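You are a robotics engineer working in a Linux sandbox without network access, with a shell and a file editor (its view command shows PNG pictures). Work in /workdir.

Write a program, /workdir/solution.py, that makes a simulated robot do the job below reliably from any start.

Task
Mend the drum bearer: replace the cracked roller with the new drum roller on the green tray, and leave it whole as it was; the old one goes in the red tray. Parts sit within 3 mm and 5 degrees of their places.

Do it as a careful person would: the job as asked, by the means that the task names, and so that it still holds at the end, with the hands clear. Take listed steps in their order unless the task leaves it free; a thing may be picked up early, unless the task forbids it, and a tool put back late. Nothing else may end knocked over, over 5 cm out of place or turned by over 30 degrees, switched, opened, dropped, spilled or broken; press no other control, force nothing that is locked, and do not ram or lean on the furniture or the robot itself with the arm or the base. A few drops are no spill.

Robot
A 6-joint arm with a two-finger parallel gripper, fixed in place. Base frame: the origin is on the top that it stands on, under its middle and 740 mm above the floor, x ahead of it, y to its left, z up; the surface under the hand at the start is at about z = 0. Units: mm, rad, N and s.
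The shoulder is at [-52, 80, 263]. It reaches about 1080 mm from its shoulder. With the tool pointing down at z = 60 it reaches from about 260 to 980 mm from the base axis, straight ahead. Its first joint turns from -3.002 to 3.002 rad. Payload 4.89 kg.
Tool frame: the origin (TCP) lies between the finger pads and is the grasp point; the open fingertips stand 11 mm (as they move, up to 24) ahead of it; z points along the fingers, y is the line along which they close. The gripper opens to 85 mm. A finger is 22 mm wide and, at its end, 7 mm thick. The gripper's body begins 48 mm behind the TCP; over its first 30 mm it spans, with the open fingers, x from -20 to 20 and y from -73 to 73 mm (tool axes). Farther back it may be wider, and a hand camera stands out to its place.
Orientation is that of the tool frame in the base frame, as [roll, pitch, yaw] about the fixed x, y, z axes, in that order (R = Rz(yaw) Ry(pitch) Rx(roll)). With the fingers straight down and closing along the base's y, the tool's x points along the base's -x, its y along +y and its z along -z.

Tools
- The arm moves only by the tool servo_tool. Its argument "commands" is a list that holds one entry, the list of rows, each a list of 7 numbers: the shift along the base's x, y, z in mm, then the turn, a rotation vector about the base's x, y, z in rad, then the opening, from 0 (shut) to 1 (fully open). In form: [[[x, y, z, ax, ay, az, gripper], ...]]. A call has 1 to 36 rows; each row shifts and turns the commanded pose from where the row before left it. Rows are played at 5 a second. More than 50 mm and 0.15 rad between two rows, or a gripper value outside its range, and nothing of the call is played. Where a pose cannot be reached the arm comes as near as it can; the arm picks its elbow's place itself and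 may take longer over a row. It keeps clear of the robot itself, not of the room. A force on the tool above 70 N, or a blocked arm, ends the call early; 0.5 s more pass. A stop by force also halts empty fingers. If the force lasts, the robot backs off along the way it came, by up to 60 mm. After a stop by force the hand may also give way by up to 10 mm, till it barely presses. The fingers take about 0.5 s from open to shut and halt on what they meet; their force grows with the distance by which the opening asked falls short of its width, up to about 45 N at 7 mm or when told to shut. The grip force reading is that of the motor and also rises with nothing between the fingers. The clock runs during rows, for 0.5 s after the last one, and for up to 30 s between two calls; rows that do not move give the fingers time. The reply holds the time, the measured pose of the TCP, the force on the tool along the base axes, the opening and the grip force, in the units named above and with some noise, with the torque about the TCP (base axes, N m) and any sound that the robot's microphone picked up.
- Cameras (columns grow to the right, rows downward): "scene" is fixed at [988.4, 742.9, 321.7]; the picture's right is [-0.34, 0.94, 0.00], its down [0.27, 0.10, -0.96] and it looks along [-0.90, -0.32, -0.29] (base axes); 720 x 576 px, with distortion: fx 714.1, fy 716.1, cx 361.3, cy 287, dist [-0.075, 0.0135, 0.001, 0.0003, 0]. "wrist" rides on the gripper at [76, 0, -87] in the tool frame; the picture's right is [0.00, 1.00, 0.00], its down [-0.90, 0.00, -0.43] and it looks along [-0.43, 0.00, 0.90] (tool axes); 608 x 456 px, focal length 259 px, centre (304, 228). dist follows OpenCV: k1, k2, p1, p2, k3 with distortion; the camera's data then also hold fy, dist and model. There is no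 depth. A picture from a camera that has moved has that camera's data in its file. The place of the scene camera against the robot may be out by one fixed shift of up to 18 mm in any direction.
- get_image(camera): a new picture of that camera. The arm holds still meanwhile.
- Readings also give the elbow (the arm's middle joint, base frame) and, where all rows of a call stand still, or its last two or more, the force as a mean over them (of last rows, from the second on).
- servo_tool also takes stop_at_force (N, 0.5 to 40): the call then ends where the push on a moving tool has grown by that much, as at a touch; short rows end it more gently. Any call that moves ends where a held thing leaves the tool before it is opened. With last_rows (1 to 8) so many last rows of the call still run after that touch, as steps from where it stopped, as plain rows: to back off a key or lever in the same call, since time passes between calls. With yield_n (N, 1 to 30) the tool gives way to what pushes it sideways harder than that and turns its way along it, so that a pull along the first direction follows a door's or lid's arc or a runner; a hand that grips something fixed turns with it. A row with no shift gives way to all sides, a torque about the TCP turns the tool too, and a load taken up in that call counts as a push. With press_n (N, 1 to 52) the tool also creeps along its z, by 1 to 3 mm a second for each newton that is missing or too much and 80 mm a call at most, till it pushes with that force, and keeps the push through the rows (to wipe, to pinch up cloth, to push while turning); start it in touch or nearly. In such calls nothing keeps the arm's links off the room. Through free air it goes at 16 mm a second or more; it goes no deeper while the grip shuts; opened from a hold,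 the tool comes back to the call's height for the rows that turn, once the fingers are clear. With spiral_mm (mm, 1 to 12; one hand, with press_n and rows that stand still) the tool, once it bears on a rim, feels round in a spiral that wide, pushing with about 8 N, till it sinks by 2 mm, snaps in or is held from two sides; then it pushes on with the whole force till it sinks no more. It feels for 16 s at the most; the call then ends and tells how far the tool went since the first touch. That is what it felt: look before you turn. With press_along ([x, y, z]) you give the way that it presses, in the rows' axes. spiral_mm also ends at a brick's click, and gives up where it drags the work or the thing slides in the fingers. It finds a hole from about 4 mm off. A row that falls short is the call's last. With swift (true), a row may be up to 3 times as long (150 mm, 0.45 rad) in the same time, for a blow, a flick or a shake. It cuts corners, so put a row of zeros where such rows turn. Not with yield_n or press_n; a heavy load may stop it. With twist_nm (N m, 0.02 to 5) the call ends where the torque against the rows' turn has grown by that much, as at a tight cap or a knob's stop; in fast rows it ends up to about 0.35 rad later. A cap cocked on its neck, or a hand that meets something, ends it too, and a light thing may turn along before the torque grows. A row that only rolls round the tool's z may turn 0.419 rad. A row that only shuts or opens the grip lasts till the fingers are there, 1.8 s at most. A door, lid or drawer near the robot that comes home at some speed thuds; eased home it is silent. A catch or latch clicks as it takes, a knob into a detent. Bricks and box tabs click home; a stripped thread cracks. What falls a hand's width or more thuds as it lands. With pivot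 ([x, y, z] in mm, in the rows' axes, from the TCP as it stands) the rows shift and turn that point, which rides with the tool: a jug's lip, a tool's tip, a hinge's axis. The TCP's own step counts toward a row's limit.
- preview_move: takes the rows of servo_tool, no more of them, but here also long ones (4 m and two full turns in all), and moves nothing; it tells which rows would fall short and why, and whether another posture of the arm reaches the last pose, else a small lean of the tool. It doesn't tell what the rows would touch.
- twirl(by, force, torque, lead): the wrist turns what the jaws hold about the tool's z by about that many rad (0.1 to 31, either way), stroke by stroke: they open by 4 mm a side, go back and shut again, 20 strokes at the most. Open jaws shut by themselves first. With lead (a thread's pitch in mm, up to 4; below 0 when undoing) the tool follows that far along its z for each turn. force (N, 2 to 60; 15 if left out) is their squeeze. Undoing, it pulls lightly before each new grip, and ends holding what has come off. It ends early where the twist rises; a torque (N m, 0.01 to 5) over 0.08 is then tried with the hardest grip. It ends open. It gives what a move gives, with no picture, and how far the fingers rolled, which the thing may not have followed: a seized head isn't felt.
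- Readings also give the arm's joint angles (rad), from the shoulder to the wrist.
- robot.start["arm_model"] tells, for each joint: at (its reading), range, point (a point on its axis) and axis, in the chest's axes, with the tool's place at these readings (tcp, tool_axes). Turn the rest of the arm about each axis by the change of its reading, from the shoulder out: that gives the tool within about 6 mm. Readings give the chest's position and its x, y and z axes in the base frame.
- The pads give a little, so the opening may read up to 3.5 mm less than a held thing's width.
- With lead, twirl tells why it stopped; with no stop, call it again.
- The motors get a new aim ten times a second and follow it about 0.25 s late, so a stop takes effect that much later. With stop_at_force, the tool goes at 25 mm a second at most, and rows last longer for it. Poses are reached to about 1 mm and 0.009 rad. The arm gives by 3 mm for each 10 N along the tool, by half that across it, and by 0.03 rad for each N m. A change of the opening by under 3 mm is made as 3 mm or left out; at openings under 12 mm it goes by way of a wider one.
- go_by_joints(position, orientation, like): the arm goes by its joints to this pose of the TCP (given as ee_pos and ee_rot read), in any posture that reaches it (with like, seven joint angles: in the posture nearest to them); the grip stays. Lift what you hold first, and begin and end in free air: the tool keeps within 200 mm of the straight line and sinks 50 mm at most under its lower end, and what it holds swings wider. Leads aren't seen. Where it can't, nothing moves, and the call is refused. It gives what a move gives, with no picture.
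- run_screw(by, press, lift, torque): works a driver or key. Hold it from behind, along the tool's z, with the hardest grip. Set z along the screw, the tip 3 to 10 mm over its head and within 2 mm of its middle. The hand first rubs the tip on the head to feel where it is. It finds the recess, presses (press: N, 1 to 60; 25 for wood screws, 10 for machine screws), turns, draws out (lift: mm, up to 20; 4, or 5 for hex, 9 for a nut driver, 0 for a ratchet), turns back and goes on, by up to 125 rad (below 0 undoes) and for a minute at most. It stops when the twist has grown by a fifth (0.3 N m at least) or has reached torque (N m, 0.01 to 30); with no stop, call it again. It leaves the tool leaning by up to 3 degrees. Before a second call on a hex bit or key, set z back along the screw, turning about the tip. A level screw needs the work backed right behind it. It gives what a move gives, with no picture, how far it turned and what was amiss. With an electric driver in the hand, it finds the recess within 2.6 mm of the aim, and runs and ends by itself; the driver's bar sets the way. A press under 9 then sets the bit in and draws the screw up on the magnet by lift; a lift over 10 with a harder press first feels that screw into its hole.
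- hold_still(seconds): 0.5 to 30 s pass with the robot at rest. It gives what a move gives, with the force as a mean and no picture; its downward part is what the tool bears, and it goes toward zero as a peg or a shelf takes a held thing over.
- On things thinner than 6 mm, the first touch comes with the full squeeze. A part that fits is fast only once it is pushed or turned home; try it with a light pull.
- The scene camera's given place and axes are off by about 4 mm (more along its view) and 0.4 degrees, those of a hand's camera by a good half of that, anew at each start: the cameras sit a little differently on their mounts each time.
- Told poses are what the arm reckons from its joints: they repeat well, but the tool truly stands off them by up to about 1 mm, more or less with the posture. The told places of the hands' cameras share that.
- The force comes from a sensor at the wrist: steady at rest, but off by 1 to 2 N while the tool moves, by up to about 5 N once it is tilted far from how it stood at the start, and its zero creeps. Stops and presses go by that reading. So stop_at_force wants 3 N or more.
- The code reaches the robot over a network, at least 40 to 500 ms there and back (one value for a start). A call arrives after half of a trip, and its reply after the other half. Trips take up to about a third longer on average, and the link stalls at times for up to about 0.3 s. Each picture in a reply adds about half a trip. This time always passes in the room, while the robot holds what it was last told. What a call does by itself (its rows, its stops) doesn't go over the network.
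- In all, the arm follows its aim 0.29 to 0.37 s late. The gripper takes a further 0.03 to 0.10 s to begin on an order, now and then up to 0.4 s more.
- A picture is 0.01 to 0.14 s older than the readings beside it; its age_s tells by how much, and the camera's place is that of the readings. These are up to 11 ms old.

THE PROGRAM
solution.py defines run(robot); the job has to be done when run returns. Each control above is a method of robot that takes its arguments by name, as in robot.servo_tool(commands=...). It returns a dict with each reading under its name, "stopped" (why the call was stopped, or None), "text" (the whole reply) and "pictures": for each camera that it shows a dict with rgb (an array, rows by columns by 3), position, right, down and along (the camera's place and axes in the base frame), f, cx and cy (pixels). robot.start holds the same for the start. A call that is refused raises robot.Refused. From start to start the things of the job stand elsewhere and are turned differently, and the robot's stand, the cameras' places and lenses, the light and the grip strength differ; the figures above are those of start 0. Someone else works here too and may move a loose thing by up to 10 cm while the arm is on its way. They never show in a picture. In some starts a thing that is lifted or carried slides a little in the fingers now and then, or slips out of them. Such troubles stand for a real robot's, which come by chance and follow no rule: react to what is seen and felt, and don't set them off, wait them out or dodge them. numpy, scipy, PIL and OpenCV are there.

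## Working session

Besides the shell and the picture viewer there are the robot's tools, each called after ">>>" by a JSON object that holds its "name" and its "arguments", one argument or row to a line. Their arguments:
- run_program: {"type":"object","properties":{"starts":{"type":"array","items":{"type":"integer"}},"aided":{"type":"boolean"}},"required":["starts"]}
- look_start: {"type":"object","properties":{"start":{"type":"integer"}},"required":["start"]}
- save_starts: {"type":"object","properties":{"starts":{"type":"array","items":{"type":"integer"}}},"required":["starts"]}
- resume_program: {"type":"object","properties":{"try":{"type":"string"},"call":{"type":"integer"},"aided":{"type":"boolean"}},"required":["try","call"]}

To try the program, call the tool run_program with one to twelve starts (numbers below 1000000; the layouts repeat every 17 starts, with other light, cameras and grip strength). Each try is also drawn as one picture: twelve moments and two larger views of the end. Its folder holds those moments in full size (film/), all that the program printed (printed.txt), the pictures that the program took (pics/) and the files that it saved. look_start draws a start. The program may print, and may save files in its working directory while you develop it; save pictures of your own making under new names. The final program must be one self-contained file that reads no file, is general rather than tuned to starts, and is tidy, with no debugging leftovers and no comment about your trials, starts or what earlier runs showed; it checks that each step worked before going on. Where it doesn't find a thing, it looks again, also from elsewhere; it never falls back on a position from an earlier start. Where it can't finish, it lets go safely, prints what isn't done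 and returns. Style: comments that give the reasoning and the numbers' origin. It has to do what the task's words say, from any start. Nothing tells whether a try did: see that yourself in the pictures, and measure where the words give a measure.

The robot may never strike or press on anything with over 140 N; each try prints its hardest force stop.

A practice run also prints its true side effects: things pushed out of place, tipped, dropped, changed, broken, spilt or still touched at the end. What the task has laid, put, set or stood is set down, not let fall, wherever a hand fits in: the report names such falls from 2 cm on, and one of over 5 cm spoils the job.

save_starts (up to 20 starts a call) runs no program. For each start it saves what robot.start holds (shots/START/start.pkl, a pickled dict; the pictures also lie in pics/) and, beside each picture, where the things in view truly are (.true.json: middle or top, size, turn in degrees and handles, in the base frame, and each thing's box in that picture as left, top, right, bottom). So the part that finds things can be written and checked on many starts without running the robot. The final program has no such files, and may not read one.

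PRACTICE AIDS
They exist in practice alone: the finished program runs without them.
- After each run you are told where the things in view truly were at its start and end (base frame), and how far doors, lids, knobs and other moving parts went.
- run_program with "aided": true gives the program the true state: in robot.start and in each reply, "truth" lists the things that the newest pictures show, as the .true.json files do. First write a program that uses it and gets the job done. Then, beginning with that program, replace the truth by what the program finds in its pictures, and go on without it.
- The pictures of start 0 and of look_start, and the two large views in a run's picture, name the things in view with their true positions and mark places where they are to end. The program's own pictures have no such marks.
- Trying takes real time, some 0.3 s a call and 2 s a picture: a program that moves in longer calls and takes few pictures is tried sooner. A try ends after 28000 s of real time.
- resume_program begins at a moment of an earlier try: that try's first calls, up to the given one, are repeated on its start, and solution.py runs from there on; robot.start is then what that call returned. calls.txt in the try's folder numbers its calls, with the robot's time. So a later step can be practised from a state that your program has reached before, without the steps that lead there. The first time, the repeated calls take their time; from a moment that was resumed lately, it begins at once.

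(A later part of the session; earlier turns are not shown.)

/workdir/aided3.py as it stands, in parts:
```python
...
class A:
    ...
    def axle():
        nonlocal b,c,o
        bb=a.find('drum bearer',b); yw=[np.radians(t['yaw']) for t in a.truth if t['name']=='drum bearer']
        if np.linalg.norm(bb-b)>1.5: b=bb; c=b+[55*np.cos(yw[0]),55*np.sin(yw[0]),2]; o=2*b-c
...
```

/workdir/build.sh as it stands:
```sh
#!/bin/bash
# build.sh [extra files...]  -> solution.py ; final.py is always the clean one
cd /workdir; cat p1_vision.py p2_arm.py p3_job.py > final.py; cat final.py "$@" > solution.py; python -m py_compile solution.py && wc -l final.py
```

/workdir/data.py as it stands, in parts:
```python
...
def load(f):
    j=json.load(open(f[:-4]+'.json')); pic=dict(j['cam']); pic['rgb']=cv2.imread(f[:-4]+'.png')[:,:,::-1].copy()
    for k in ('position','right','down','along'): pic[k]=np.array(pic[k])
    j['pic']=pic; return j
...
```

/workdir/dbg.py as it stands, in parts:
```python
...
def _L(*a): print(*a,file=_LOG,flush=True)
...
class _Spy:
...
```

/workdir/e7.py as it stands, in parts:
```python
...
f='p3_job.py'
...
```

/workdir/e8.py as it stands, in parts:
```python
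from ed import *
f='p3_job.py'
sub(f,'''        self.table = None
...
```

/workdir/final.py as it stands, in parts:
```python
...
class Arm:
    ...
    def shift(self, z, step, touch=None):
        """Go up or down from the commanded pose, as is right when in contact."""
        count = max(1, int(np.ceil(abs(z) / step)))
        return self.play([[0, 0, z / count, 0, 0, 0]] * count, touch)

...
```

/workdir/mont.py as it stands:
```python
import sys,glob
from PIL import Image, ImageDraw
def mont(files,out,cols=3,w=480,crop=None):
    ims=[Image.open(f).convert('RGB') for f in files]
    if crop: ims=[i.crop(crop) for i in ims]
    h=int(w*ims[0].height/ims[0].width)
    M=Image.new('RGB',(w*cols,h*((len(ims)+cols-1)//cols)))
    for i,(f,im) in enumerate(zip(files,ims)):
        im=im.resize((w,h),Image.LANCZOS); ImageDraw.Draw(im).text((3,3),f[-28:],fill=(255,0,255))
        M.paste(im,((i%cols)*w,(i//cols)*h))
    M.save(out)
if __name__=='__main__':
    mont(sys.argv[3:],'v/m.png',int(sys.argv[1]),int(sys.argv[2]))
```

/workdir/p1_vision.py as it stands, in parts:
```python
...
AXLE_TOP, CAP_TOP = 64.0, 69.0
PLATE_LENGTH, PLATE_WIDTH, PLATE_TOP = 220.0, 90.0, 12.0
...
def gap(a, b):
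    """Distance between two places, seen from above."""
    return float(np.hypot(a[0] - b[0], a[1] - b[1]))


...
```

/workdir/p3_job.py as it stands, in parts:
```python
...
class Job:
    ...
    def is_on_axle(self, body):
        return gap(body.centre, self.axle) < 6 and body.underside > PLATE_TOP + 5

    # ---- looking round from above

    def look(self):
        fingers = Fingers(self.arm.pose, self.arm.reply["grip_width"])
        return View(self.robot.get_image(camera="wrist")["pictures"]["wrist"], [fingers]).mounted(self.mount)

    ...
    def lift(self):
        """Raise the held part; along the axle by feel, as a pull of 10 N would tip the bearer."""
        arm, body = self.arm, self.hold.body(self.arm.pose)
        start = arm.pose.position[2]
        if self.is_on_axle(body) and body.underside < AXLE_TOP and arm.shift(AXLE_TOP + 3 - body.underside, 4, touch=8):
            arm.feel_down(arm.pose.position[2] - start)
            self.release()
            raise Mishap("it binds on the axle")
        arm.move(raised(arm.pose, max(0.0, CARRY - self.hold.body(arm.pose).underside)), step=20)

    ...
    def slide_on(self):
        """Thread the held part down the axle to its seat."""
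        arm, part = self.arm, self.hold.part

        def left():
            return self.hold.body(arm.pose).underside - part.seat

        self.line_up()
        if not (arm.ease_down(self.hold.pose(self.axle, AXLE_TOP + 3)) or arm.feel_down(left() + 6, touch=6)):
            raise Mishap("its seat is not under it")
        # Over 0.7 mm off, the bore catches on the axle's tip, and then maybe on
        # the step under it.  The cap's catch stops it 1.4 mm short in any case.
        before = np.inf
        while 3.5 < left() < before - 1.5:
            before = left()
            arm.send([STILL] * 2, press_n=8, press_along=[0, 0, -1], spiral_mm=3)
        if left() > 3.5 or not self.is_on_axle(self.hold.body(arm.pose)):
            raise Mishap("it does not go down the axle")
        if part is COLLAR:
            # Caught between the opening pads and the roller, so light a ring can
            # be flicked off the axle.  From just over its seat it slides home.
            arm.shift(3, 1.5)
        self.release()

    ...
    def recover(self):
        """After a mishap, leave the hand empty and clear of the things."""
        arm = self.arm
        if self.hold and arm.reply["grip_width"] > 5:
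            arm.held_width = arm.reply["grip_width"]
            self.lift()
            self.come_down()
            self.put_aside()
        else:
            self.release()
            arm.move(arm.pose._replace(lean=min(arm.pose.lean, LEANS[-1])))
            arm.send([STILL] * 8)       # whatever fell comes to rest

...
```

```bash
cd /workdir && cp final.py final_v5.py && ls runs/037_start39 runs/037_start39/pics | head -120 | tr '\n' ' '; sed -n 50,125p runs/037_start39/calls.txt | tr '\n' ';'
```

```text
runs/037_start39: calls.txt film film.png pics printed.txt solution.py  runs/037_start39/pics: 000_scene.json 000_scene.png 000_wrist.json 000_wrist.png 001_scene.json 001_scene.png 006_wrist.json 006_wrist.png 009_wrist.json 009_wrist.png 015_wrist.json 015_wrist.png 019_wrist.json 019_wrist.png 023_wrist.json 023_wrist.png 027_wrist.json 027_wrist.png 029_wrist.json 029_wrist.png 034_wrist.json 034_wrist.png 056_wrist.json 056_wrist.png 059_wrist.json 059_wrist.png 062_wrist.json 062_wrist.png 065_wrist.json 065_wrist.png 069_wrist.json 069_wrist.png 092_wrist.json 092_wrist.png 094_wrist.json 094_wrist.png 098_wrist.json 098_wrist.png 100_wrist.json 100_wrist.png 105_wrist.json 105_wrist.png 124_wrist.json 124_wrist.png 126_wrist.json 126_wrist.png 131_wrist.json 131_wrist.png 146_wrist.json 146_wrist.png 148_wrist.json 148_wrist.png 153_wrist.json 153_wrist.png 161_wrist.json 161_wrist.png 163_wrist.json 163_wrist.png 173_wrist.json 173_wrist.png 175_wrist.json 175_wrist.png 178_wrist.json 178_wrist.png 181_wrist.json 181_wrist.png 185_wrist.json 185_wrist.png 194_wrist.json 194_wrist.png 203_wrist.json 203_wrist.png 205_wrist.json 205_wrist.png 209_wrist.json 209_wrist.png 211_wrist.json 211_wrist.png 215_wrist.json 215_wrist.png 223_wrist.json 223_wrist.png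 233_wrist.json 233_wrist.png 235_wrist.json 235_wrist.png 238_wrist.json 238_wrist.png 240_wrist.json 240_wrist.png 245_wrist.json 245_wrist.png 251_wrist.json 251_wrist.png 259_wrist.json 259_wrist.png 261_wrist.json 261_wrist.png 271_wrist.json 271_wrist.png 273_wrist.json 273_wrist.png 276_wrist.json 276_wrist.png 278_wrist.json 278_wrist.png 50 79.6 s get_image;51 82.3 s servo_tool;52 82.6 s get_image;53 83.5 s preview_move;54 85.4 s servo_tool;55 86.7 s servo_tool;56 87.0 s get_image;57 90.3 s servo_tool;58 91.7 s servo_tool;59 93.0 s servo_tool;60 94.7 s servo_tool;61 96.8 s servo_tool;62 99.2 s servo_tool;63 100.5 s servo_tool;64 100.8 s preview_move;65 102.8 s servo_tool;66 104.1 s servo_tool;67 105.8 s servo_tool;68 112.2 s servo_tool;69 113.8 s servo_tool;70 115.7 s servo_tool;71 117.1 s servo_tool;72 117.4 s preview_move;73 119.9 s servo_tool;74 120.2 s get_image;75 122.9 s servo_tool;76 123.2 s get_image;77 123.8 s preview_move;78 126.5 s servo_tool;79 126.8 s get_image;80 129.5 s servo_tool;81 129.8 s get_image;82 130.7 s preview_move;83 132.0 s servo_tool;84 133.6 s servo_tool;85 133.8 s get_image;86 137.8 s servo_tool;87 139.1 s servo_tool;88 140.7 s servo_tool;89 142.4 s servo_tool;90 145.0 s servo_tool;91 146.2 s servo_tool;92 147.6 s servo_tool;93 149.1 s servo_tool;94 150.6 s servo_tool;95 152.1 s servo_tool;96 153.4 s servo_tool;97 154.7 s servo_tool;98 157.2 s servo_tool;99 157.5 s preview_move;100 160.0 s servo_tool;101 160.3 s get_image;102 163.0 s servo_tool;103 163.3 s get_image;104 164.3 s preview_move;105 166.3 s servo_tool;106 167.9 s servo_tool;107 168.2 s get_image;108 172.1 s servo_tool;109 173.7 s servo_tool;110 175.6 s servo_tool;111 178.9 s servo_tool;112 180.6 s servo_tool;113 181.9 s servo_tool;114 183.9 s servo_tool;115 185.2 s servo_tool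;116 186.5 s servo_tool;117 189.0 s servo_tool;118 189.3 s preview_move;119 191.8 s servo_tool;120 192.1 s get_image;121 194.8 s servo_tool;122 195.2 s get_image;123 196.1 s preview_move;124 197.4 s servo_tool;125 198.9 s servo_tool;
```

View /workdir/runs/037_start39/film.png

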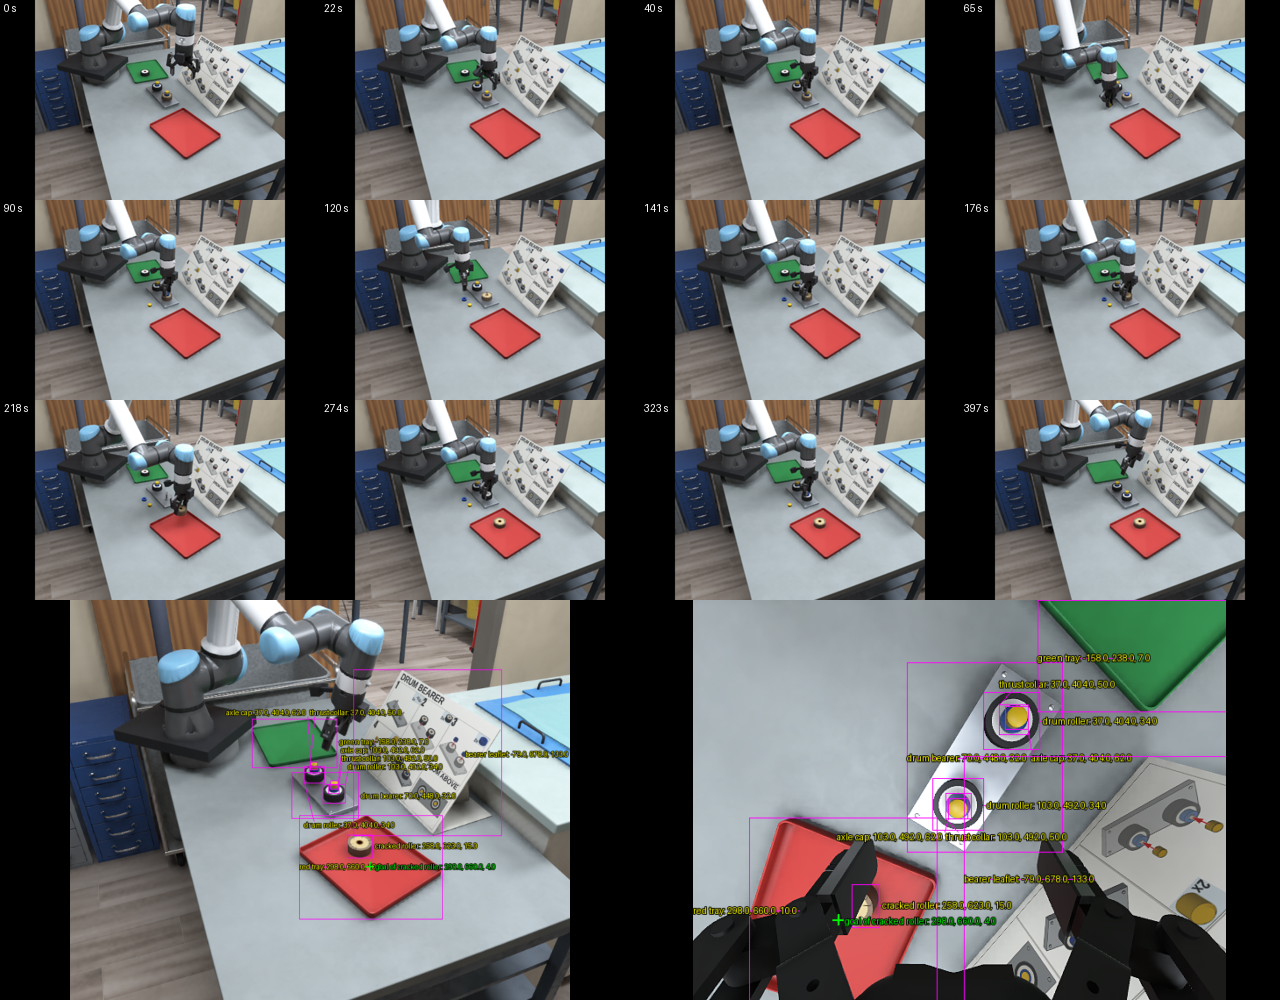

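```bash
cd /workdir && cat > dbg2.py <<'EOF'

_st=_Spy.servo_tool
def _s2(s,**k):
    l=_st(s,**k); t=l.get('truth'); t=t['things'] if isinstance(t,dict) else t
    if t and l['grip_width']<80:
        p=np.array(l['ee_pos'])
        near=[(x['name'][:8],x['centre'],x['yaw'],x['tilt']) for x in t if 'centre' in x and 'bearer' not in x['name'] and 'tray' not in x['name'] and gap(x['centre'],p)<40]
        if near: _L('        T',*near)
    return l
_Spy.servo_tool=_s2
EOF
./build.sh dbg.py dbg2.py; cat lg.sh
```

```text
1386 final.py
#!/bin/bash
# lg.sh RUN FROM TO : compact log between call numbers
awk -v a=$2 -v b=$3 '/^[0-9]/{n=$1} n>=a && n<=b' runs/$1/log.txt | grep -v "look_from<\|picture\|fit_bearer\|fit_part" | sed -E 's/<[a-z_<]*//; s/\[-?3\.1[0-9]*, /[/; s/, /,/g' | cut -c1-${4:-150}
```

>>> {"name": "run_program", "arguments": {
  "starts": [32,35,38,39],
  "aided": true
}}

```text
start 32: the program ran to its end; ended at 278 s after 196 calls; force stops 0; side effects: none; picture: runs/038_start32/film.png
truly, at the start (base frame, mm): drum bearer middle [193.0, 454.0, 32.0], turned 59.0 degrees; drum roller middle [164.0, 407.0, 34.0], turned 59.0 degrees; thrust collar middle [164.0, 407.0, 50.0], turned 59.0 degrees; drum roller middle [-44.0, 354.0, 15.0], turned 46.0 degrees; thrust collar middle [221.0, 501.0, 50.0], turned 59.0 degrees; axle cap middle [164.0, 407.0, 62.0], turned 59.0 degrees; axle cap middle [221.0, 501.0, 62.0], turned 59.0 degrees; cracked roller middle [221.0, 501.0, 34.0], turned 59.0 degrees; bearer scrap top [357.0, 736.0, 4.0], turned 46.0 degrees; red tray middle [357.0, 736.0, 10.0], turned 46.0 degrees; bearer leaflet middle [-73.0, 699.0, 133.0], turned 45.0 degrees
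truly, at the end (base frame, mm): drum bearer middle [193.0, 454.0, 32.0], turned 59.0 degrees; drum roller middle [164.0, 407.0, 34.0], turned 59.0 degrees; thrust collar middle [164.0, 407.0, 50.0], turned 59.0 degrees; drum roller middle [221.0, 502.0, 34.0], turned 12.0 degrees; thrust collar middle [221.0, 502.0, 50.0], turned 58.0 degrees; axle cap middle [164.0, 407.0, 62.0], turned 59.0 degrees; axle cap middle [221.0, 501.0, 62.0], turned 58.0 degrees; cracked roller middle [346.0, 706.0, 15.0], turned 54.0 degrees; bearer scrap top [357.0, 736.0, 4.0], turned 46.0 degrees; red tray middle [357.0, 736.0, 10.0], turned 46.0 degrees; bearer leaflet middle [-73.0, 699.0, 133.0], turned 45.0 degrees; green tray middle [-86.0, 339.0, 7.0], turned 46.0 degrees
Done: find the bearer, the red tray and the new roller.
Done: take off the axle cap.
Done: take off the thrust collar.
Done: lay the cracked roller in the red tray.
Done: fit the new roller.
Done: fit the thrust collar.
Done: snap on the axle cap.
Done: check the red tray and get clear.
calls 196 time 277.9

start 35: the program ran to its end; ended at 352 s after 266 calls; force stops 0; side effects: none; picture: runs/038_start35/film.png
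truly, at the start (base frame, mm): drum bearer middle [314.0, -360.0, 32.0], turned -85.0 degrees; drum roller middle [310.0, -305.0, 34.0], turned -85.0 degrees; thrust collar middle [310.0, -305.0, 50.0], turned -85.0 degrees; drum roller middle [256.0, -90.0, 15.0], turned -98.0 degrees; thrust collar middle [319.0, -415.0, 50.0], turned -85.0 degrees; axle cap middle [310.0, -305.0, 62.0], turned -85.0 degrees; axle cap middle [319.0, -415.0, 62.0], turned -85.0 degrees; cracked roller middle [319.0, -415.0, 34.0], turned -85.0 degrees; bearer scrap top [250.0, -649.0, 4.0], turned -85.0 degrees; red tray middle [250.0, -649.0, 10.0], turned -85.0 degrees
truly, at the end (base frame, mm): drum bearer middle [314.0, -360.0, 32.0], turned -85.0 degrees; drum roller middle [309.0, -305.0, 34.0], turned -85.0 degrees; thrust collar middle [309.0, -305.0, 50.0], turned -85.0 degrees; drum roller middle [319.0, -415.0, 34.0], turned -133.0 degrees; thrust collar middle [319.0, -415.0, 50.0], turned -70.0 degrees; axle cap middle [309.0, -305.0, 62.0], turned -85.0 degrees; axle cap middle [319.0, -415.0, 62.0], turned -85.0 degrees; cracked roller middle [252.0, -656.0, 15.0], turned -101.0 degrees; bearer scrap top [250.0, -649.0, 4.0], turned -85.0 degrees; bearer leaflet middle [534.0, -470.0, 133.0], turned -89.0 degrees; red tray middle [250.0, -649.0, 10.0], turned -85.0 degrees; green tray middle [280.0, -53.0, 7.0], turned -98.0 degrees
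Done: find the bearer, the red tray and the new roller.
Done: take off the axle cap.
Done: take off the thrust collar.
Done: lay the cracked roller in the red tray.
The new roller: it slipped in the fingers; trying again.
Done: fit the new roller.
The thrust collar: it is no longer where it was; trying again.
Done: fit the thrust collar.
Done: snap on the axle cap.
Done: check the red tray and get clear.
calls 266 time 352.1

start 38: the program ran to its end; ended at 368 s after 229 calls; force stops 0; side effects: none; picture: runs/038_start38/film.png
truly, at the start (base frame, mm): drum bearer middle [189.0, 464.0, 32.0], turned 58.0 degrees; drum roller middle [160.0, 417.0, 34.0], turned 58.0 degrees; thrust collar middle [160.0, 417.0, 50.0], turned 58.0 degrees; drum roller middle [-65.0, 332.0, 15.0], turned 49.0 degrees; thrust collar middle [219.0, 510.0, 50.0], turned 58.0 degrees; axle cap middle [160.0, 417.0, 62.0], turned 58.0 degrees; axle cap middle [219.0, 510.0, 62.0], turned 58.0 degrees; cracked roller middle [219.0, 510.0, 34.0], turned 58.0 degrees; bearer scrap top [345.0, 732.0, 4.0], turned 38.0 degrees; red tray middle [345.0, 732.0, 10.0], turned 38.0 degrees; bearer leaflet middle [-60.0, 701.0, 133.0], turned 48.0 degrees
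truly, at the end (base frame, mm): drum bearer middle [190.0, 464.0, 32.0], turned 58.0 degrees; drum roller middle [160.0, 417.0, 34.0], turned 58.0 degrees; thrust collar middle [160.0, 417.0, 50.0], turned 58.0 degrees; drum roller middle [219.0, 510.0, 34.0], turned 16.0 degrees; thrust collar middle [219.0, 510.0, 50.0], turned 58.0 degrees; axle cap middle [160.0, 417.0, 62.0], turned 58.0 degrees; axle cap middle [219.0, 510.0, 62.0], turned 54.0 degrees; cracked roller middle [312.0, 699.0, 15.0], turned 55.0 degrees; bearer scrap top [345.0, 732.0, 4.0], turned 38.0 degrees; red tray middle [345.0, 732.0, 10.0], turned 38.0 degrees; bearer leaflet middle [-60.0, 701.0, 133.0], turned 48.0 degrees; green tray middle [-106.0, 314.0, 7.0], turned 49.0 degrees
Done: find the bearer, the red tray and the new roller.
Done: take off the axle cap.
Done: take off the thrust collar.
Done: lay the cracked roller in the red tray.
The new roller: it does not go down the axle; trying again.
Done: fit the new roller.
Done: fit the thrust collar.
Done: snap on the axle cap.
Done: check the red tray and get clear.
calls 229 time 367.7

start 39: the program ran to its end; ended at 357 s after 219 calls; force stops 0; side effects: none; picture: runs/038_start39/film.png
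truly, at the start (base frame, mm): drum bearer middle [70.0, 448.0, 32.0], turned 53.0 degrees; drum roller middle [37.0, 404.0, 34.0], turned 53.0 degrees; thrust collar middle [37.0, 404.0, 50.0], turned 53.0 degrees; drum roller middle [-115.0, 251.0, 15.0], turned 43.0 degrees; thrust collar middle [103.0, 492.0, 50.0], turned 53.0 degrees; axle cap middle [37.0, 404.0, 62.0], turned 53.0 degrees; axle cap middle [103.0, 492.0, 62.0], turned 53.0 degrees; cracked roller middle [103.0, 492.0, 34.0], turned 53.0 degrees; bearer scrap top [298.0, 660.0, 4.0], turned 61.0 degrees; red tray middle [298.0, 660.0, 10.0], turned 61.0 degrees; bearer leaflet middle [-79.0, 678.0, 133.0], turned 49.0 degrees
truly, at the end (base frame, mm): drum bearer middle [70.0, 448.0, 32.0], turned 53.0 degrees; drum roller middle [36.0, 404.0, 34.0], turned 53.0 degrees; thrust collar middle [36.0, 404.0, 50.0], turned 53.0 degrees; drum roller middle [103.0, 492.0, 34.0], turned 3.0 degrees; thrust collar middle [103.0, 492.0, 50.0], turned 61.0 degrees; axle cap middle [36.0, 404.0, 62.0], turned 53.0 degrees; axle cap middle [103.0, 492.0, 62.0], turned 54.0 degrees; cracked roller middle [259.0, 625.0, 15.0], turned 39.0 degrees; bearer scrap top [298.0, 660.0, 4.0], turned 61.0 degrees; bearer leaflet middle [-79.0, 678.0, 133.0], turned 49.0 degrees; red tray middle [298.0, 660.0, 10.0], turned 61.0 degrees; green tray middle [-158.0, 238.0, 7.0], turned 43.0 degrees
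Done: find the bearer, the red tray and the new roller.
Done: take off the axle cap.
Done: take off the thrust collar.
Done: lay the cracked roller in the red tray.
Done: fit the new roller.
The thrust collar: it is no longer where it was; trying again.
Done: fit the thrust collar.
Done: snap on the axle cap.
Done: check the red tray and get clear.
calls 219 time 356.4
```

```bash
cd /workdir && grep -n "slide_on" runs/038_start38/log.txt | head -3 | cut -c1-60; ./lg.sh 038_start38 118 142 210
```

```text
175:117 _s2<ease_down<slide_on 178.3 [218.7, 509.3, 90.4] [3
181:120 _s2<slide_on<bring 194.0 [219.3, 508.5, 52.0] [3.141
226:146 _s2<ease_down<slide_on 236.2 [219.1, 509.5, 91.1] [3
118 _s2 186.4 [218.8,509.8,54.5] [0.003,-1.867] F [0.0,0.3,-0.4] w 57.0
        T ('drum rol',[219.0,511.0,37.0],16.0,0)
119 _s2 188.5 [218.3,509.5,52.0] [0.003,-1.867] F [0.4,0.2,0.4] w 57.0 stopped in row 7: 
        T ('drum rol',[219.0,511.0,34.0],16.0,0)
120 _s2 194.0 [219.3,508.5,52.0] [0.007,-1.868] F [-0.35,-0.3,6.98] w 57.0 the tool went since the first touch: [0.7,-1.2,0.0] stopped in row 2: it sank and bears again,or is held from two sides; the commanded 
        T ('drum rol',[219.0,510.0,34.0],16.0,0)
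121 _s2 197.0 [218.5,508.4,91.0] [0.007,-1.868] F [-0.3,0.4,-0.6] w 57.0
        T ('drum rol',[219.0,509.0,73.0],16.0,0)
122 _s2 198.2 [218.5,508.2,104.1] [0.007,-1.868] F [0.1,0.4,-0.6] w 57.0
        T ('drum rol',[219.0,509.0,86.0],16.0,0)
124 _s2 200.2 [361.6,459.0,103.1] [0.008,-2.153] F [-0.5,0.5,-0.5] w 57.0
        T ('drum rol',[362.0,460.0,85.0],0.0,0)
125 _s2 201.5 [361.4,459.1,103.8] [0.002,-2.152] F [0.0,0.3,-0.9] w 57.0
        T ('drum rol',[362.0,460.0,86.0],0.0,0)
126 _s2 203.1 [361.4,458.2,48.6] [0.002,-2.152] F [0.2,-0.2,-0.9] w 57.0
        T ('drum rol',[362.0,459.0,31.0],0.0,0)
127 _s2 208.4 [361.5,458.3,28.9] [0.002,-2.152] F [0.4,0.4,0.7] w 57.0 stopped in row 23:
        T ('drum rol',[362.0,459.0,11.0],0.0,0)
128 _s2 209.8 [361.5,458.4,28.8] [-0.005,-2.152] F [0.12,0.53,0.69] w 73.3
        T ('drum rol',[362.0,459.0,11.0],0.0,0)
129 _s2 211.7 [361.3,458.5,99.8] [-0.001,-2.152] F [-0.2,0.4,0.1] w 73.3
        T ('drum rol',[362.0,459.0,11.0],0.0,0)
130 _s2 212.9 [361.3,458.5,104.4] [0.002,-2.152] F [0.3,0.3,-0.6] w 73.3
        T ('drum rol',[362.0,459.0,11.0],0.0,0)
132 _s2 215.5 [361.6,458.5,100.1] [0.002,-1.354] F [-0.1,0.7,0.6] w 85.1
134 _s2 218.2 [361.8,458.5,100.0] [0.0,-2.148] F [0.0,0.6,-0.3] w 85.1
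    measure new roller [361.41 457.99  11.67] tilt 0.5 under 0.4 s 1.00 0.2s
    grasp turn 0.00 lean 0.00 aside 0 span 58 room 24.2 (0.8s) new roller [361.41 457.99  11.67] tilt 0.5 under 0.4
137 _s2 220.4 [360.9,458.6,100.2] [-0.004,-2.155] F [0.3,0.4,0.2] w 74.2
        T ('drum rol',[362.0,459.0,11.0],0.0,0)
138 _s2 222.0 [361.4,457.9,48.8] [0.007,-2.155] F [-0.1,0.0,0.6] w 74.2
        T ('drum rol',[362.0,459.0,11.0],0.0,0)
140 _s2 226.0 [361.6,457.9,24.0] [-0.003,-2.15] F [0.2,0.3,0.2] w 74.2
        T ('drum rol',[362.0,459.0,11.0],0.0,0)
141 _s2 227.5 [361.6,457.9,24.0] [-0.003,-2.15] F [-0.04,0.23,0.16] w 61.1
        T ('drum rol',[362.0,459.0,11.0],0.0,0)
142 _s2 229.8 [361.5,457.9,24.1] [-0.003,-2.149] F [-0.04,0.27,0.31] w 57.0
        T ('drum rol',[362.0,459.0,11.0],0.0,0)
```

```bash
cd /workdir && python mont.py 4 400 $(for n in 105 124 126 131 146 148 153 161 163 173 175 178; do echo runs/037_start39/pics/${n}_wrist.png; done)
```

```text
(no output)
```

View /workdir/v/m.png

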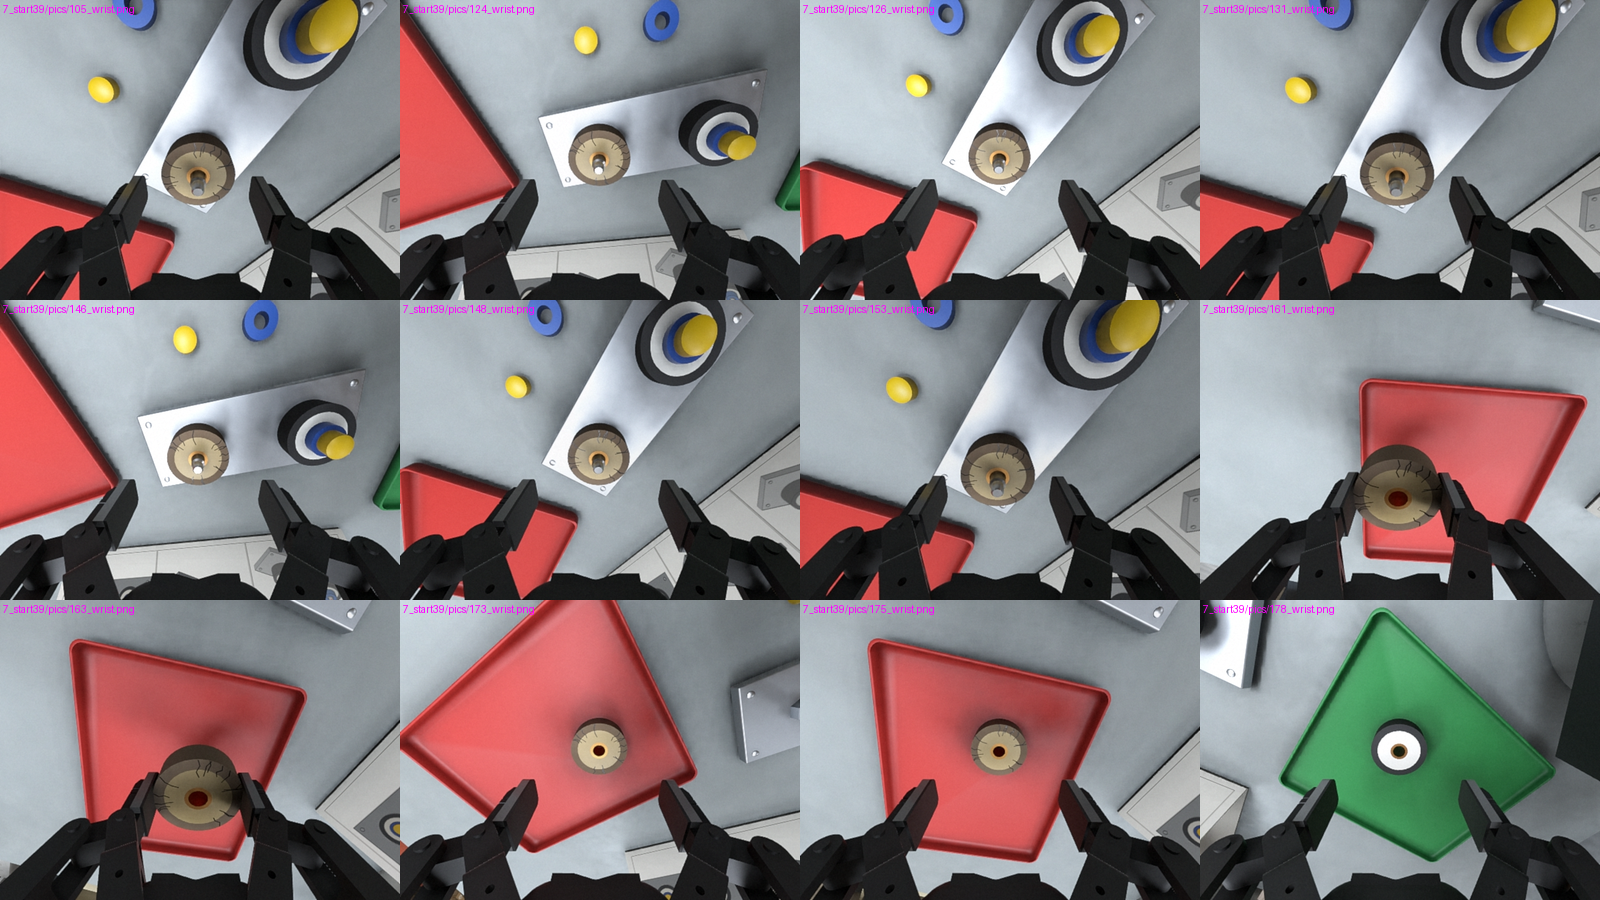

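```bash
cd /workdir && cat > exp10.py <<'EOF'

def run(robot):
    s=robot.start
    print([x for x in s['text'].split('\n') if x.split(':')[0] not in ('joint angles','elbow','chest position','chest axes','truth') and not x.startswith('joints')])
    t=s.get('truth') or []; t=t['things'] if isinstance(t,dict) else t
    print([(x['name'],x['centre'],x['yaw'],x['tilt']) for x in t if 'roller' in x['name'] or 'drum bearer' in x['name']])
EOF
./build.sh exp10.py; sed -n 126,150p runs/037_start39/calls.txt | tr '\n' ';'; echo; grep -n "fit_held" runs/038_start3*/log.txt | cut -c1-130; ./lg.sh 038_start38 112 118 160;  ./lg.sh 038_start35 140 160 160 | grep -B8 -A6 "left the tool"
```

```text
1386 final.py
126 199.2 s get_image;127 203.2 s servo_tool;128 204.7 s servo_tool;129 206.7 s servo_tool;130 210.0 s servo_tool;131 211.3 s servo_tool;132 213.6 s servo_tool;133 213.9 s get_image;134 215.8 s servo_tool;135 216.1 s get_image;136 217.6 s servo_tool;137 219.3 s servo_tool;138 225.8 s servo_tool;139 227.3 s servo_tool;140 229.2 s servo_tool;141 229.5 s preview_move;142 232.0 s servo_tool;143 232.3 s get_image;144 235.1 s servo_tool;145 235.3 s get_image;146 235.9 s preview_move;147 240.1 s servo_tool;148 240.3 s get_image;149 243.1 s servo_tool;150 243.4 s get_image;
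runs/038_start32/log.txt:133:    fit_held d [-0.28 -0.09 -0.  ] y 0.23 tilt 0.2 s 0.86 0.0s
runs/038_start32/log.txt:176:    fit_held d [ 0.08 -0.22 -0.5 ] y -0.15 tilt -0.2 s 0.80 0.0s
runs/038_start32/log.txt:217:    fit_held d [ 0.26  0.61 -1.64] y -0.06 tilt -1.8 s 0.91 0.0s
runs/038_start32/log.txt:263:    fit_held d [ 0.36  0.84 -1.34] y -0.08 tilt -0.9 s 0.84 0.0s
runs/038_start35/log.txt:134:    fit_held d [-0.56  0.12  0.04] y -0.51 tilt -0.0 s 0.83 0.0s
runs/038_start35/log.txt:235:    fit_held d [-0.07 -0.45 -0.75] y -0.30 tilt -0.2 s 0.91 0.0s
runs/038_start35/log.txt:296:    fit_held d [-0.18 -0.8  -1.22] y -0.57 tilt -2.3 s 0.89 0.0s
runs/038_start35/log.txt:342:    fit_held d [ 0.37 -0.83 -1.42] y -0.13 tilt -1.1 s 0.98 0.0s
runs/038_start38/log.txt:132:    fit_held d [-0.35 -0.09 -0.44] y 0.30 tilt 0.6 s 0.88 0.0s
runs/038_start38/log.txt:173:    fit_held d [ 0.14  0.14 -0.21] y -0.09 tilt 0.2 s 0.88 0.0s
runs/038_start38/log.txt:224:    fit_held d [-0.09  0.35 -0.59] y 0.19 tilt 0.1 s 0.88 0.0s
runs/038_start38/log.txt:269:    fit_held d [ 0.32  0.52 -1.07] y -0.15 tilt -2.0 s 0.89 0.0s
runs/038_start38/log.txt:321:    fit_held d [ 0.03  0.97 -1.27] y 0.27 tilt 0.2 s 0.82 0.0s
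runs/038_start39/log.txt:143:    fit_held d [-0.45 -0.26 -4.28] y 0.35 tilt -0.0 s 0.88 0.0s
runs/038_start39/log.txt:182:    fit_held d [-0.79 -0.08 -0.32] y 0.78 tilt -0.4 s 0.87 0.0s
runs/038_start39/log.txt:247:    fit_held d [-0.11  0.82 -0.89] y 0.18 tilt -1.6 s 0.91 0.0s
runs/038_start39/log.txt:291:    fit_held d [-0.26  0.42 -1.04] y 0.30 tilt 0.3 s 0.91 0.0s
112 _s2 169.3 [-64.4,330.6,28.1] [0.0,-1.21] F [-0.02,-0.12,0.56] w 61.1
        T ('drum rol',[-65.0,332.0,15.0],49.0,0)
113 _s2 170.9 [-64.4,330.5,28.2] [-0.002,-1.21] F [0.1,-0.05,1.02] w 57.6
        T ('drum rol',[-65.0,331.0,15.0],49.0,0)
114 _s2 172.7 [-64.1,330.0,103.9] [0.002,-1.21] F [-0.1,0.4,-1.6] w 57.6
        T ('drum rol',[-65.0,331.0,91.0],49.0,0)
115 _s2 175.6 [218.5,509.3,103.9] [-0.003,-1.878] F [-0.2,0.4,-0.5] w 57.3
        T ('drum rol',[219.0,510.0,91.0],13.0,0)
    fit_held d [ 0.14  0.14 -0.21] y -0.09 tilt 0.2 s 0.88 0.0s
117 _s2 178.3 [218.7,509.3,90.4] [0.003,-1.867] F [-0.2,0.4,-0.5] w 57.3
        T ('drum rol',[219.0,510.0,77.0],14.0,0)
118 _s2 186.4 [218.8,509.8,54.5] [0.003,-1.867] F [0.0,0.3,-0.4] w 57.0
        T ('drum rol',[219.0,511.0,37.0],16.0,0)
```

>>> {"name": "resume_program", "arguments": {
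  "try": "037_start39",
  "call": 90,
  "aided": true
}}

```text
start 39: the program ran to its end; ended at 145 s after 0 calls; force stops 0; side effects: bearer base is still touched; picture: runs/039_start39/film.png
truly, at the start (base frame, mm): drum bearer middle [70.0, 448.0, 32.0], turned 53.0 degrees; drum roller middle [37.0, 404.0, 34.0], turned 53.0 degrees; thrust collar middle [37.0, 404.0, 50.0], turned 53.0 degrees; drum roller middle [-115.0, 251.0, 15.0], turned 43.0 degrees; thrust collar middle [103.0, 492.0, 50.0], turned 53.0 degrees; axle cap middle [37.0, 404.0, 62.0], turned 53.0 degrees; axle cap middle [103.0, 492.0, 62.0], turned 53.0 degrees; cracked roller middle [103.0, 492.0, 34.0], turned 53.0 degrees; bearer scrap top [298.0, 660.0, 4.0], turned 61.0 degrees; red tray middle [298.0, 660.0, 10.0], turned 61.0 degrees; bearer leaflet middle [-79.0, 678.0, 133.0], turned 49.0 degrees
truly, at the end (base frame, mm): drum bearer middle [70.0, 448.0, 32.0], turned 53.0 degrees; drum roller middle [36.0, 404.0, 34.0], turned 53.0 degrees; thrust collar middle [36.0, 404.0, 50.0], turned 53.0 degrees; drum roller middle [-115.0, 251.0, 15.0], turned 43.0 degrees; thrust collar middle [137.0, 372.0, 5.0], turned 46.0 degrees; axle cap middle [36.0, 404.0, 62.0], turned 53.0 degrees; axle cap middle [176.0, 424.0, 7.0], turned 43.0 degrees; cracked roller middle [103.0, 492.0, 34.0], turned 51.0 degrees; bearer scrap top [298.0, 660.0, 4.0], turned 61.0 degrees; bearer leaflet middle [-79.0, 678.0, 133.0], turned 49.0 degrees; red tray middle [298.0, 660.0, 10.0], turned 61.0 degrees; green tray middle [-158.0, 238.0, 7.0], turned 43.0 degrees
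['time_s: 145.0', 'ee_pos: [103.4, 491.8, 74.5]', 'ee_rot: [-3.137, 0.004, -1.658]', 'wrist_force: [0.1, -0.6, -0.5]', 'wrist_torque: [0.12, -0.1, -0.04]', 'grip_width: 12.0', 'gripper_force: 45.7', 'stopped in row 8: the held thing left the tool; the commanded pose is now the measured one']
[('drum bearer', [70.0, 448.0, 32.0], 53.0, 0), ('drum roller', [36.0, 404.0, 34.0], 53.0, 0), ('drum roller', [-115.0, 251.0, 15.0], 43.0, 0), ('cracked roller', [103.0, 492.0, 34.0], 51.0, 0)]
```

```bash
cd /workdir; ls runs/037_start32/pics | grep wrist.png | tr -d '_wrist.png' | tr '\n' ' '; echo; ls runs/037_start35/pics | grep wrist.png | tr -d '_wrist.png' | tr '\n' ' '; echo; python - <<'EOF'
import json,glob
for r in ('037_start32','037_start35'):
    print(r,[(f[-14:-11],[round(v) for v in json.load(open(f))['position']]) for f in sorted(glob.glob(f'runs/{r}/pics/*_wrist.json'))][14:34])
EOF
```

```text
000 005 009 015 018 023 027 029 034 054 056 060 062 067 088 090 094 096 101 113 115 125 127 131 133 137 144 158 160 165 173 182 184 188 190 194 201 213 215 218 221 225 233 240 242 251 253 256 259 
000 005 009 015 019 023 027 029 034 058 060 064 066 071 091 093 097 099 104 113 126 129 133 141 151 153 158 160 179 186 195 197 201 203 207 214 225 227 231 233 237 246 255 257 268 270 273 275 
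037_start32 [('088', [290, 314, 188]), ('090', [232, 319, 188]), ('094', [256, 434, 188]), ('096', [198, 429, 188]), ('101', [199, 428, 160]), ('113', [296, 624, 190]), ('115', [315, 636, 192]), ('125', [375, 636, 188]), ('127', [316, 636, 188]), ('131', [22, 317, 189]), ('133', [-23, 281, 188]), ('137', [-23, 280, 140]), ('144', [198, 429, 191]), ('158', [387, 380, 188]), ('160', [330, 392, 188]), ('165', [329, 392, 138]), ('173', [198, 429, 191]), ('182', [256, 434, 188]), ('184', [197, 429, 188]), ('188', [291, 314, 188])]
037_start35 [('091', [86, -359, 188]), ('093', [134, -326, 188]), ('097', [244, -398, 188]), ('099', [278, -351, 188]), ('104', [278, -349, 159]), ('113', [228, -583, 191]), ('126', [134, -421, 187]), ('129', [179, -382, 187]), ('133', [179, -382, 136]), ('141', [229, -583, 191]), ('151', [184, -620, 188]), ('153', [229, -583, 188]), ('158', [212, -110, 204]), ('160', [215, -71, 204]), ('179', [212, -70, 159]), ('186', [293, -375, 210]), ('195', [244, -398, 187]), ('197', [278, -350, 188]), ('201', [85, -361, 188]), ('203', [133, -327, 187])]
```

```bash
cd /workdir && python mont.py 2 608 runs/037_start32/pics/144_wrist.png runs/037_start32/pics/173_wrist.png runs/037_start35/pics/113_wrist.png runs/037_start35/pics/141_wrist.png
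```

```text
(no output)
```

View /workdir/v/m.png

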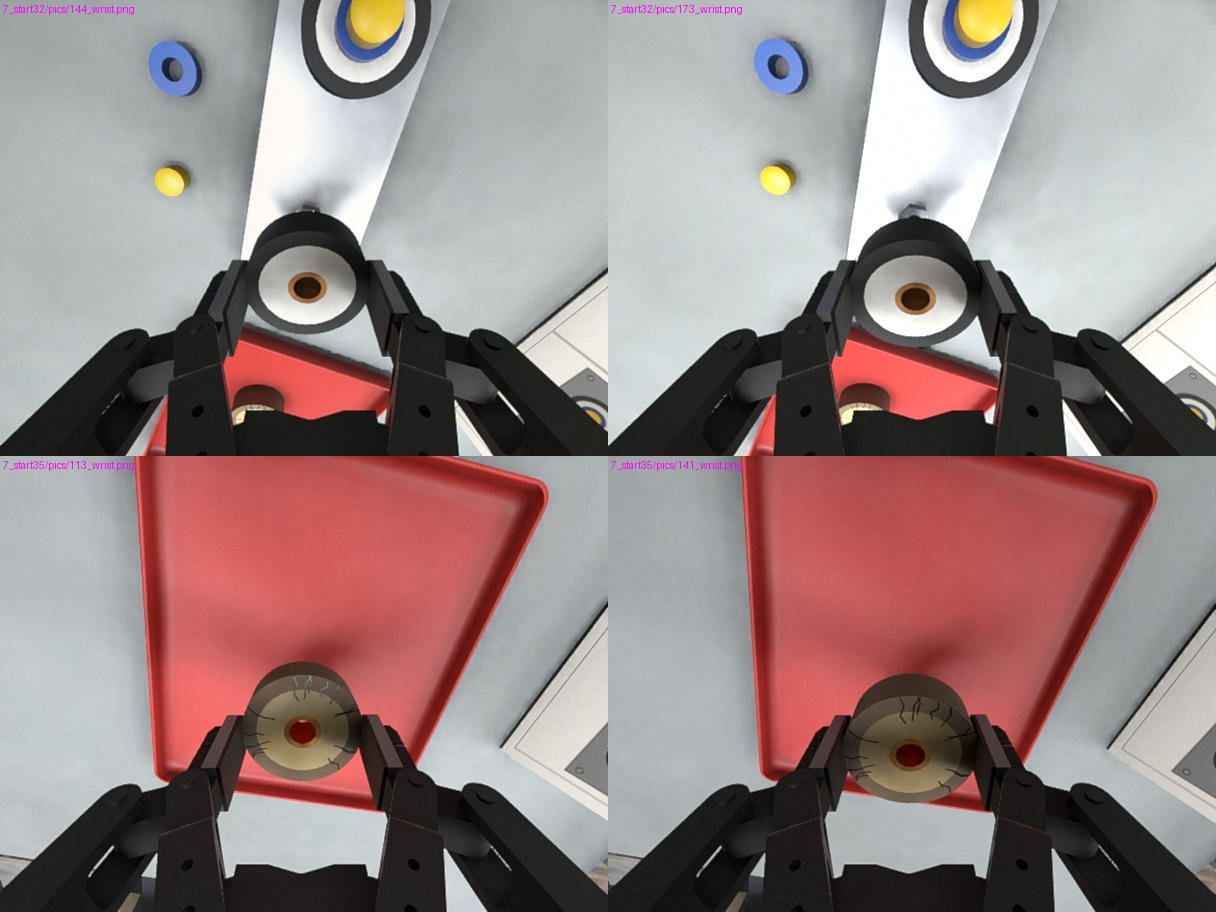

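```bash
cd /workdir && python - <<'EOF'
p='p3_job.py'; s=open(p).read()
def sub(old,new):
    global s
    assert s.count(old)==1,old; s=s.replace(old,new)
sub('''        return gap(body.centre, self.axle) < 6 and body.underside > PLATE_TOP + 5
''','''        return gap(body.centre, self.axle) < 6 and body.underside > PLATE_TOP + 5

    def is_threaded(self):
        """Does the axle reach into the held part, going by the hand's pose?"""
        body = self.hold.body(self.arm.pose)
        return self.is_on_axle(body) and body.underside < AXLE_TOP + 1
''')
sub('''        if self.is_on_axle(body) and body.underside < AXLE_TOP and arm.shift(AXLE_TOP + 3 - body.underside, 4, touch=8):
''','''        if self.is_threaded() and arm.shift(AXLE_TOP + 3 - body.underside, 4, touch=8):
''')
sub('''        if left() > 3.5 or not self.is_on_axle(self.hold.body(arm.pose)):
''','''        # A part that has slid in the fingers is home a little early; one that
        # is still caught stands over half its height too high.
        if left() > part.height / 2 or not self.is_threaded():
''')
sub('''        if self.hold and arm.reply["grip_width"] > 5:
            arm.held_width''','''        # Fingers that have lost their part shut on nothing, or on the axle.
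        if self.hold and arm.reply["grip_width"] > 5 and (arm.held_width or not self.is_threaded()):
            arm.held_width''')
open(p,'w').write(s)
EOF
for r in 35 39; do grep -n "fit_part thrust\|measure thrust" runs/038_start$r/log.txt | cut -c1-150; done; python - <<'EOF'
import json,glob
for r in ('35','39'):
    prev=None
    for f in sorted(glob.glob(f'/workdir/runs/038_start{r}/t_*.json')):
        t=json.load(open(f))['truth'] or []
        c=[(x['centre'],x['tilt']) for x in t if 'collar' in x['name'] and x['centre'][2]<30]
        if c and c!=prev: print(r,f[-8:-5],c); prev=c
EOF
```

```text
70:    measure thrust collar [ 318.51 -414.69   49.87] tilt 0.7 under 44.7 s 0.99 0.1s
78:    fit_part thrust collar [ 318.54 -414.65   49.94] tilt 0.7 under 44.8 d [0.03 0.03 0.07] s 1.00 0.0s
107:    measure thrust collar [ 145.2  -399.69    6.17] tilt 3.3 under 0.4 s 0.97 0.1s
257:    measure thrust collar [ 145.1  -399.56    6.19] tilt 2.7 under 0.5 s 0.96 0.1s
263:    fit_part thrust collar [ 145.1  -399.56    6.19] tilt 2.7 under 0.5 d [0. 0. 0.] s 0.00 0.0s
272:    measure thrust collar [ 131.53 -336.34    6.28] tilt 3.8 under 0.4 s 0.99 0.1s
277:    measure thrust collar [ 131.52 -336.33    5.83] tilt 2.5 under 0.2 s 0.99 0.1s
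284:    fit_part thrust collar [ 131.57 -335.93    5.91] tilt 2.4 under 0.3 d [0.05 0.4  0.08] s 1.00 0.0s
314:    measure thrust collar [ 317.99 -415.01   50.58] tilt 1.8 under 45.1 s 1.00 0.1s
66:    measure thrust collar [102.9  491.98  50.21] tilt 1.7 under 44.8 s 1.00 0.1s
74:    fit_part thrust collar [102.75 492.04  50.26] tilt 1.7 under 44.8 d [-0.15  0.07  0.05] s 1.00 0.0s
107:    measure thrust collar [137.23 372.65   5.23] tilt 2.6 under -0.4 s 0.99 0.1s
208:    measure thrust collar [137.12 372.61   5.54] tilt 3.2 under -0.2 s 1.00 0.1s
214:    fit_part thrust collar [137.12 372.61   5.54] tilt 3.2 under -0.2 d [0. 0. 0.] s 0.00 0.0s
223:    measure thrust collar [218.02 389.19   5.96] tilt 1.4 under 0.6 s 0.98 0.1s
228:    measure thrust collar [218.15 389.28   5.68] tilt 2.1 under 0.2 s 0.97 0.1s
235:    fit_part thrust collar [218.08 388.99   5.78] tilt 2.0 under 0.3 d [-0.07 -0.29  0.09] s 0.98 0.0s
265:    measure thrust collar [103.3  491.97  50.25] tilt 2.5 under 44.7 s 1.00 0.1s
35 073 [([146.0, -400.0, 5.0], 0)]
35 187 [([132.0, -336.0, 5.0], 0)]
39 073 [([137.0, 372.0, 5.0], 0)]
39 142 [([218.0, 389.0, 5.0], 0)]
```

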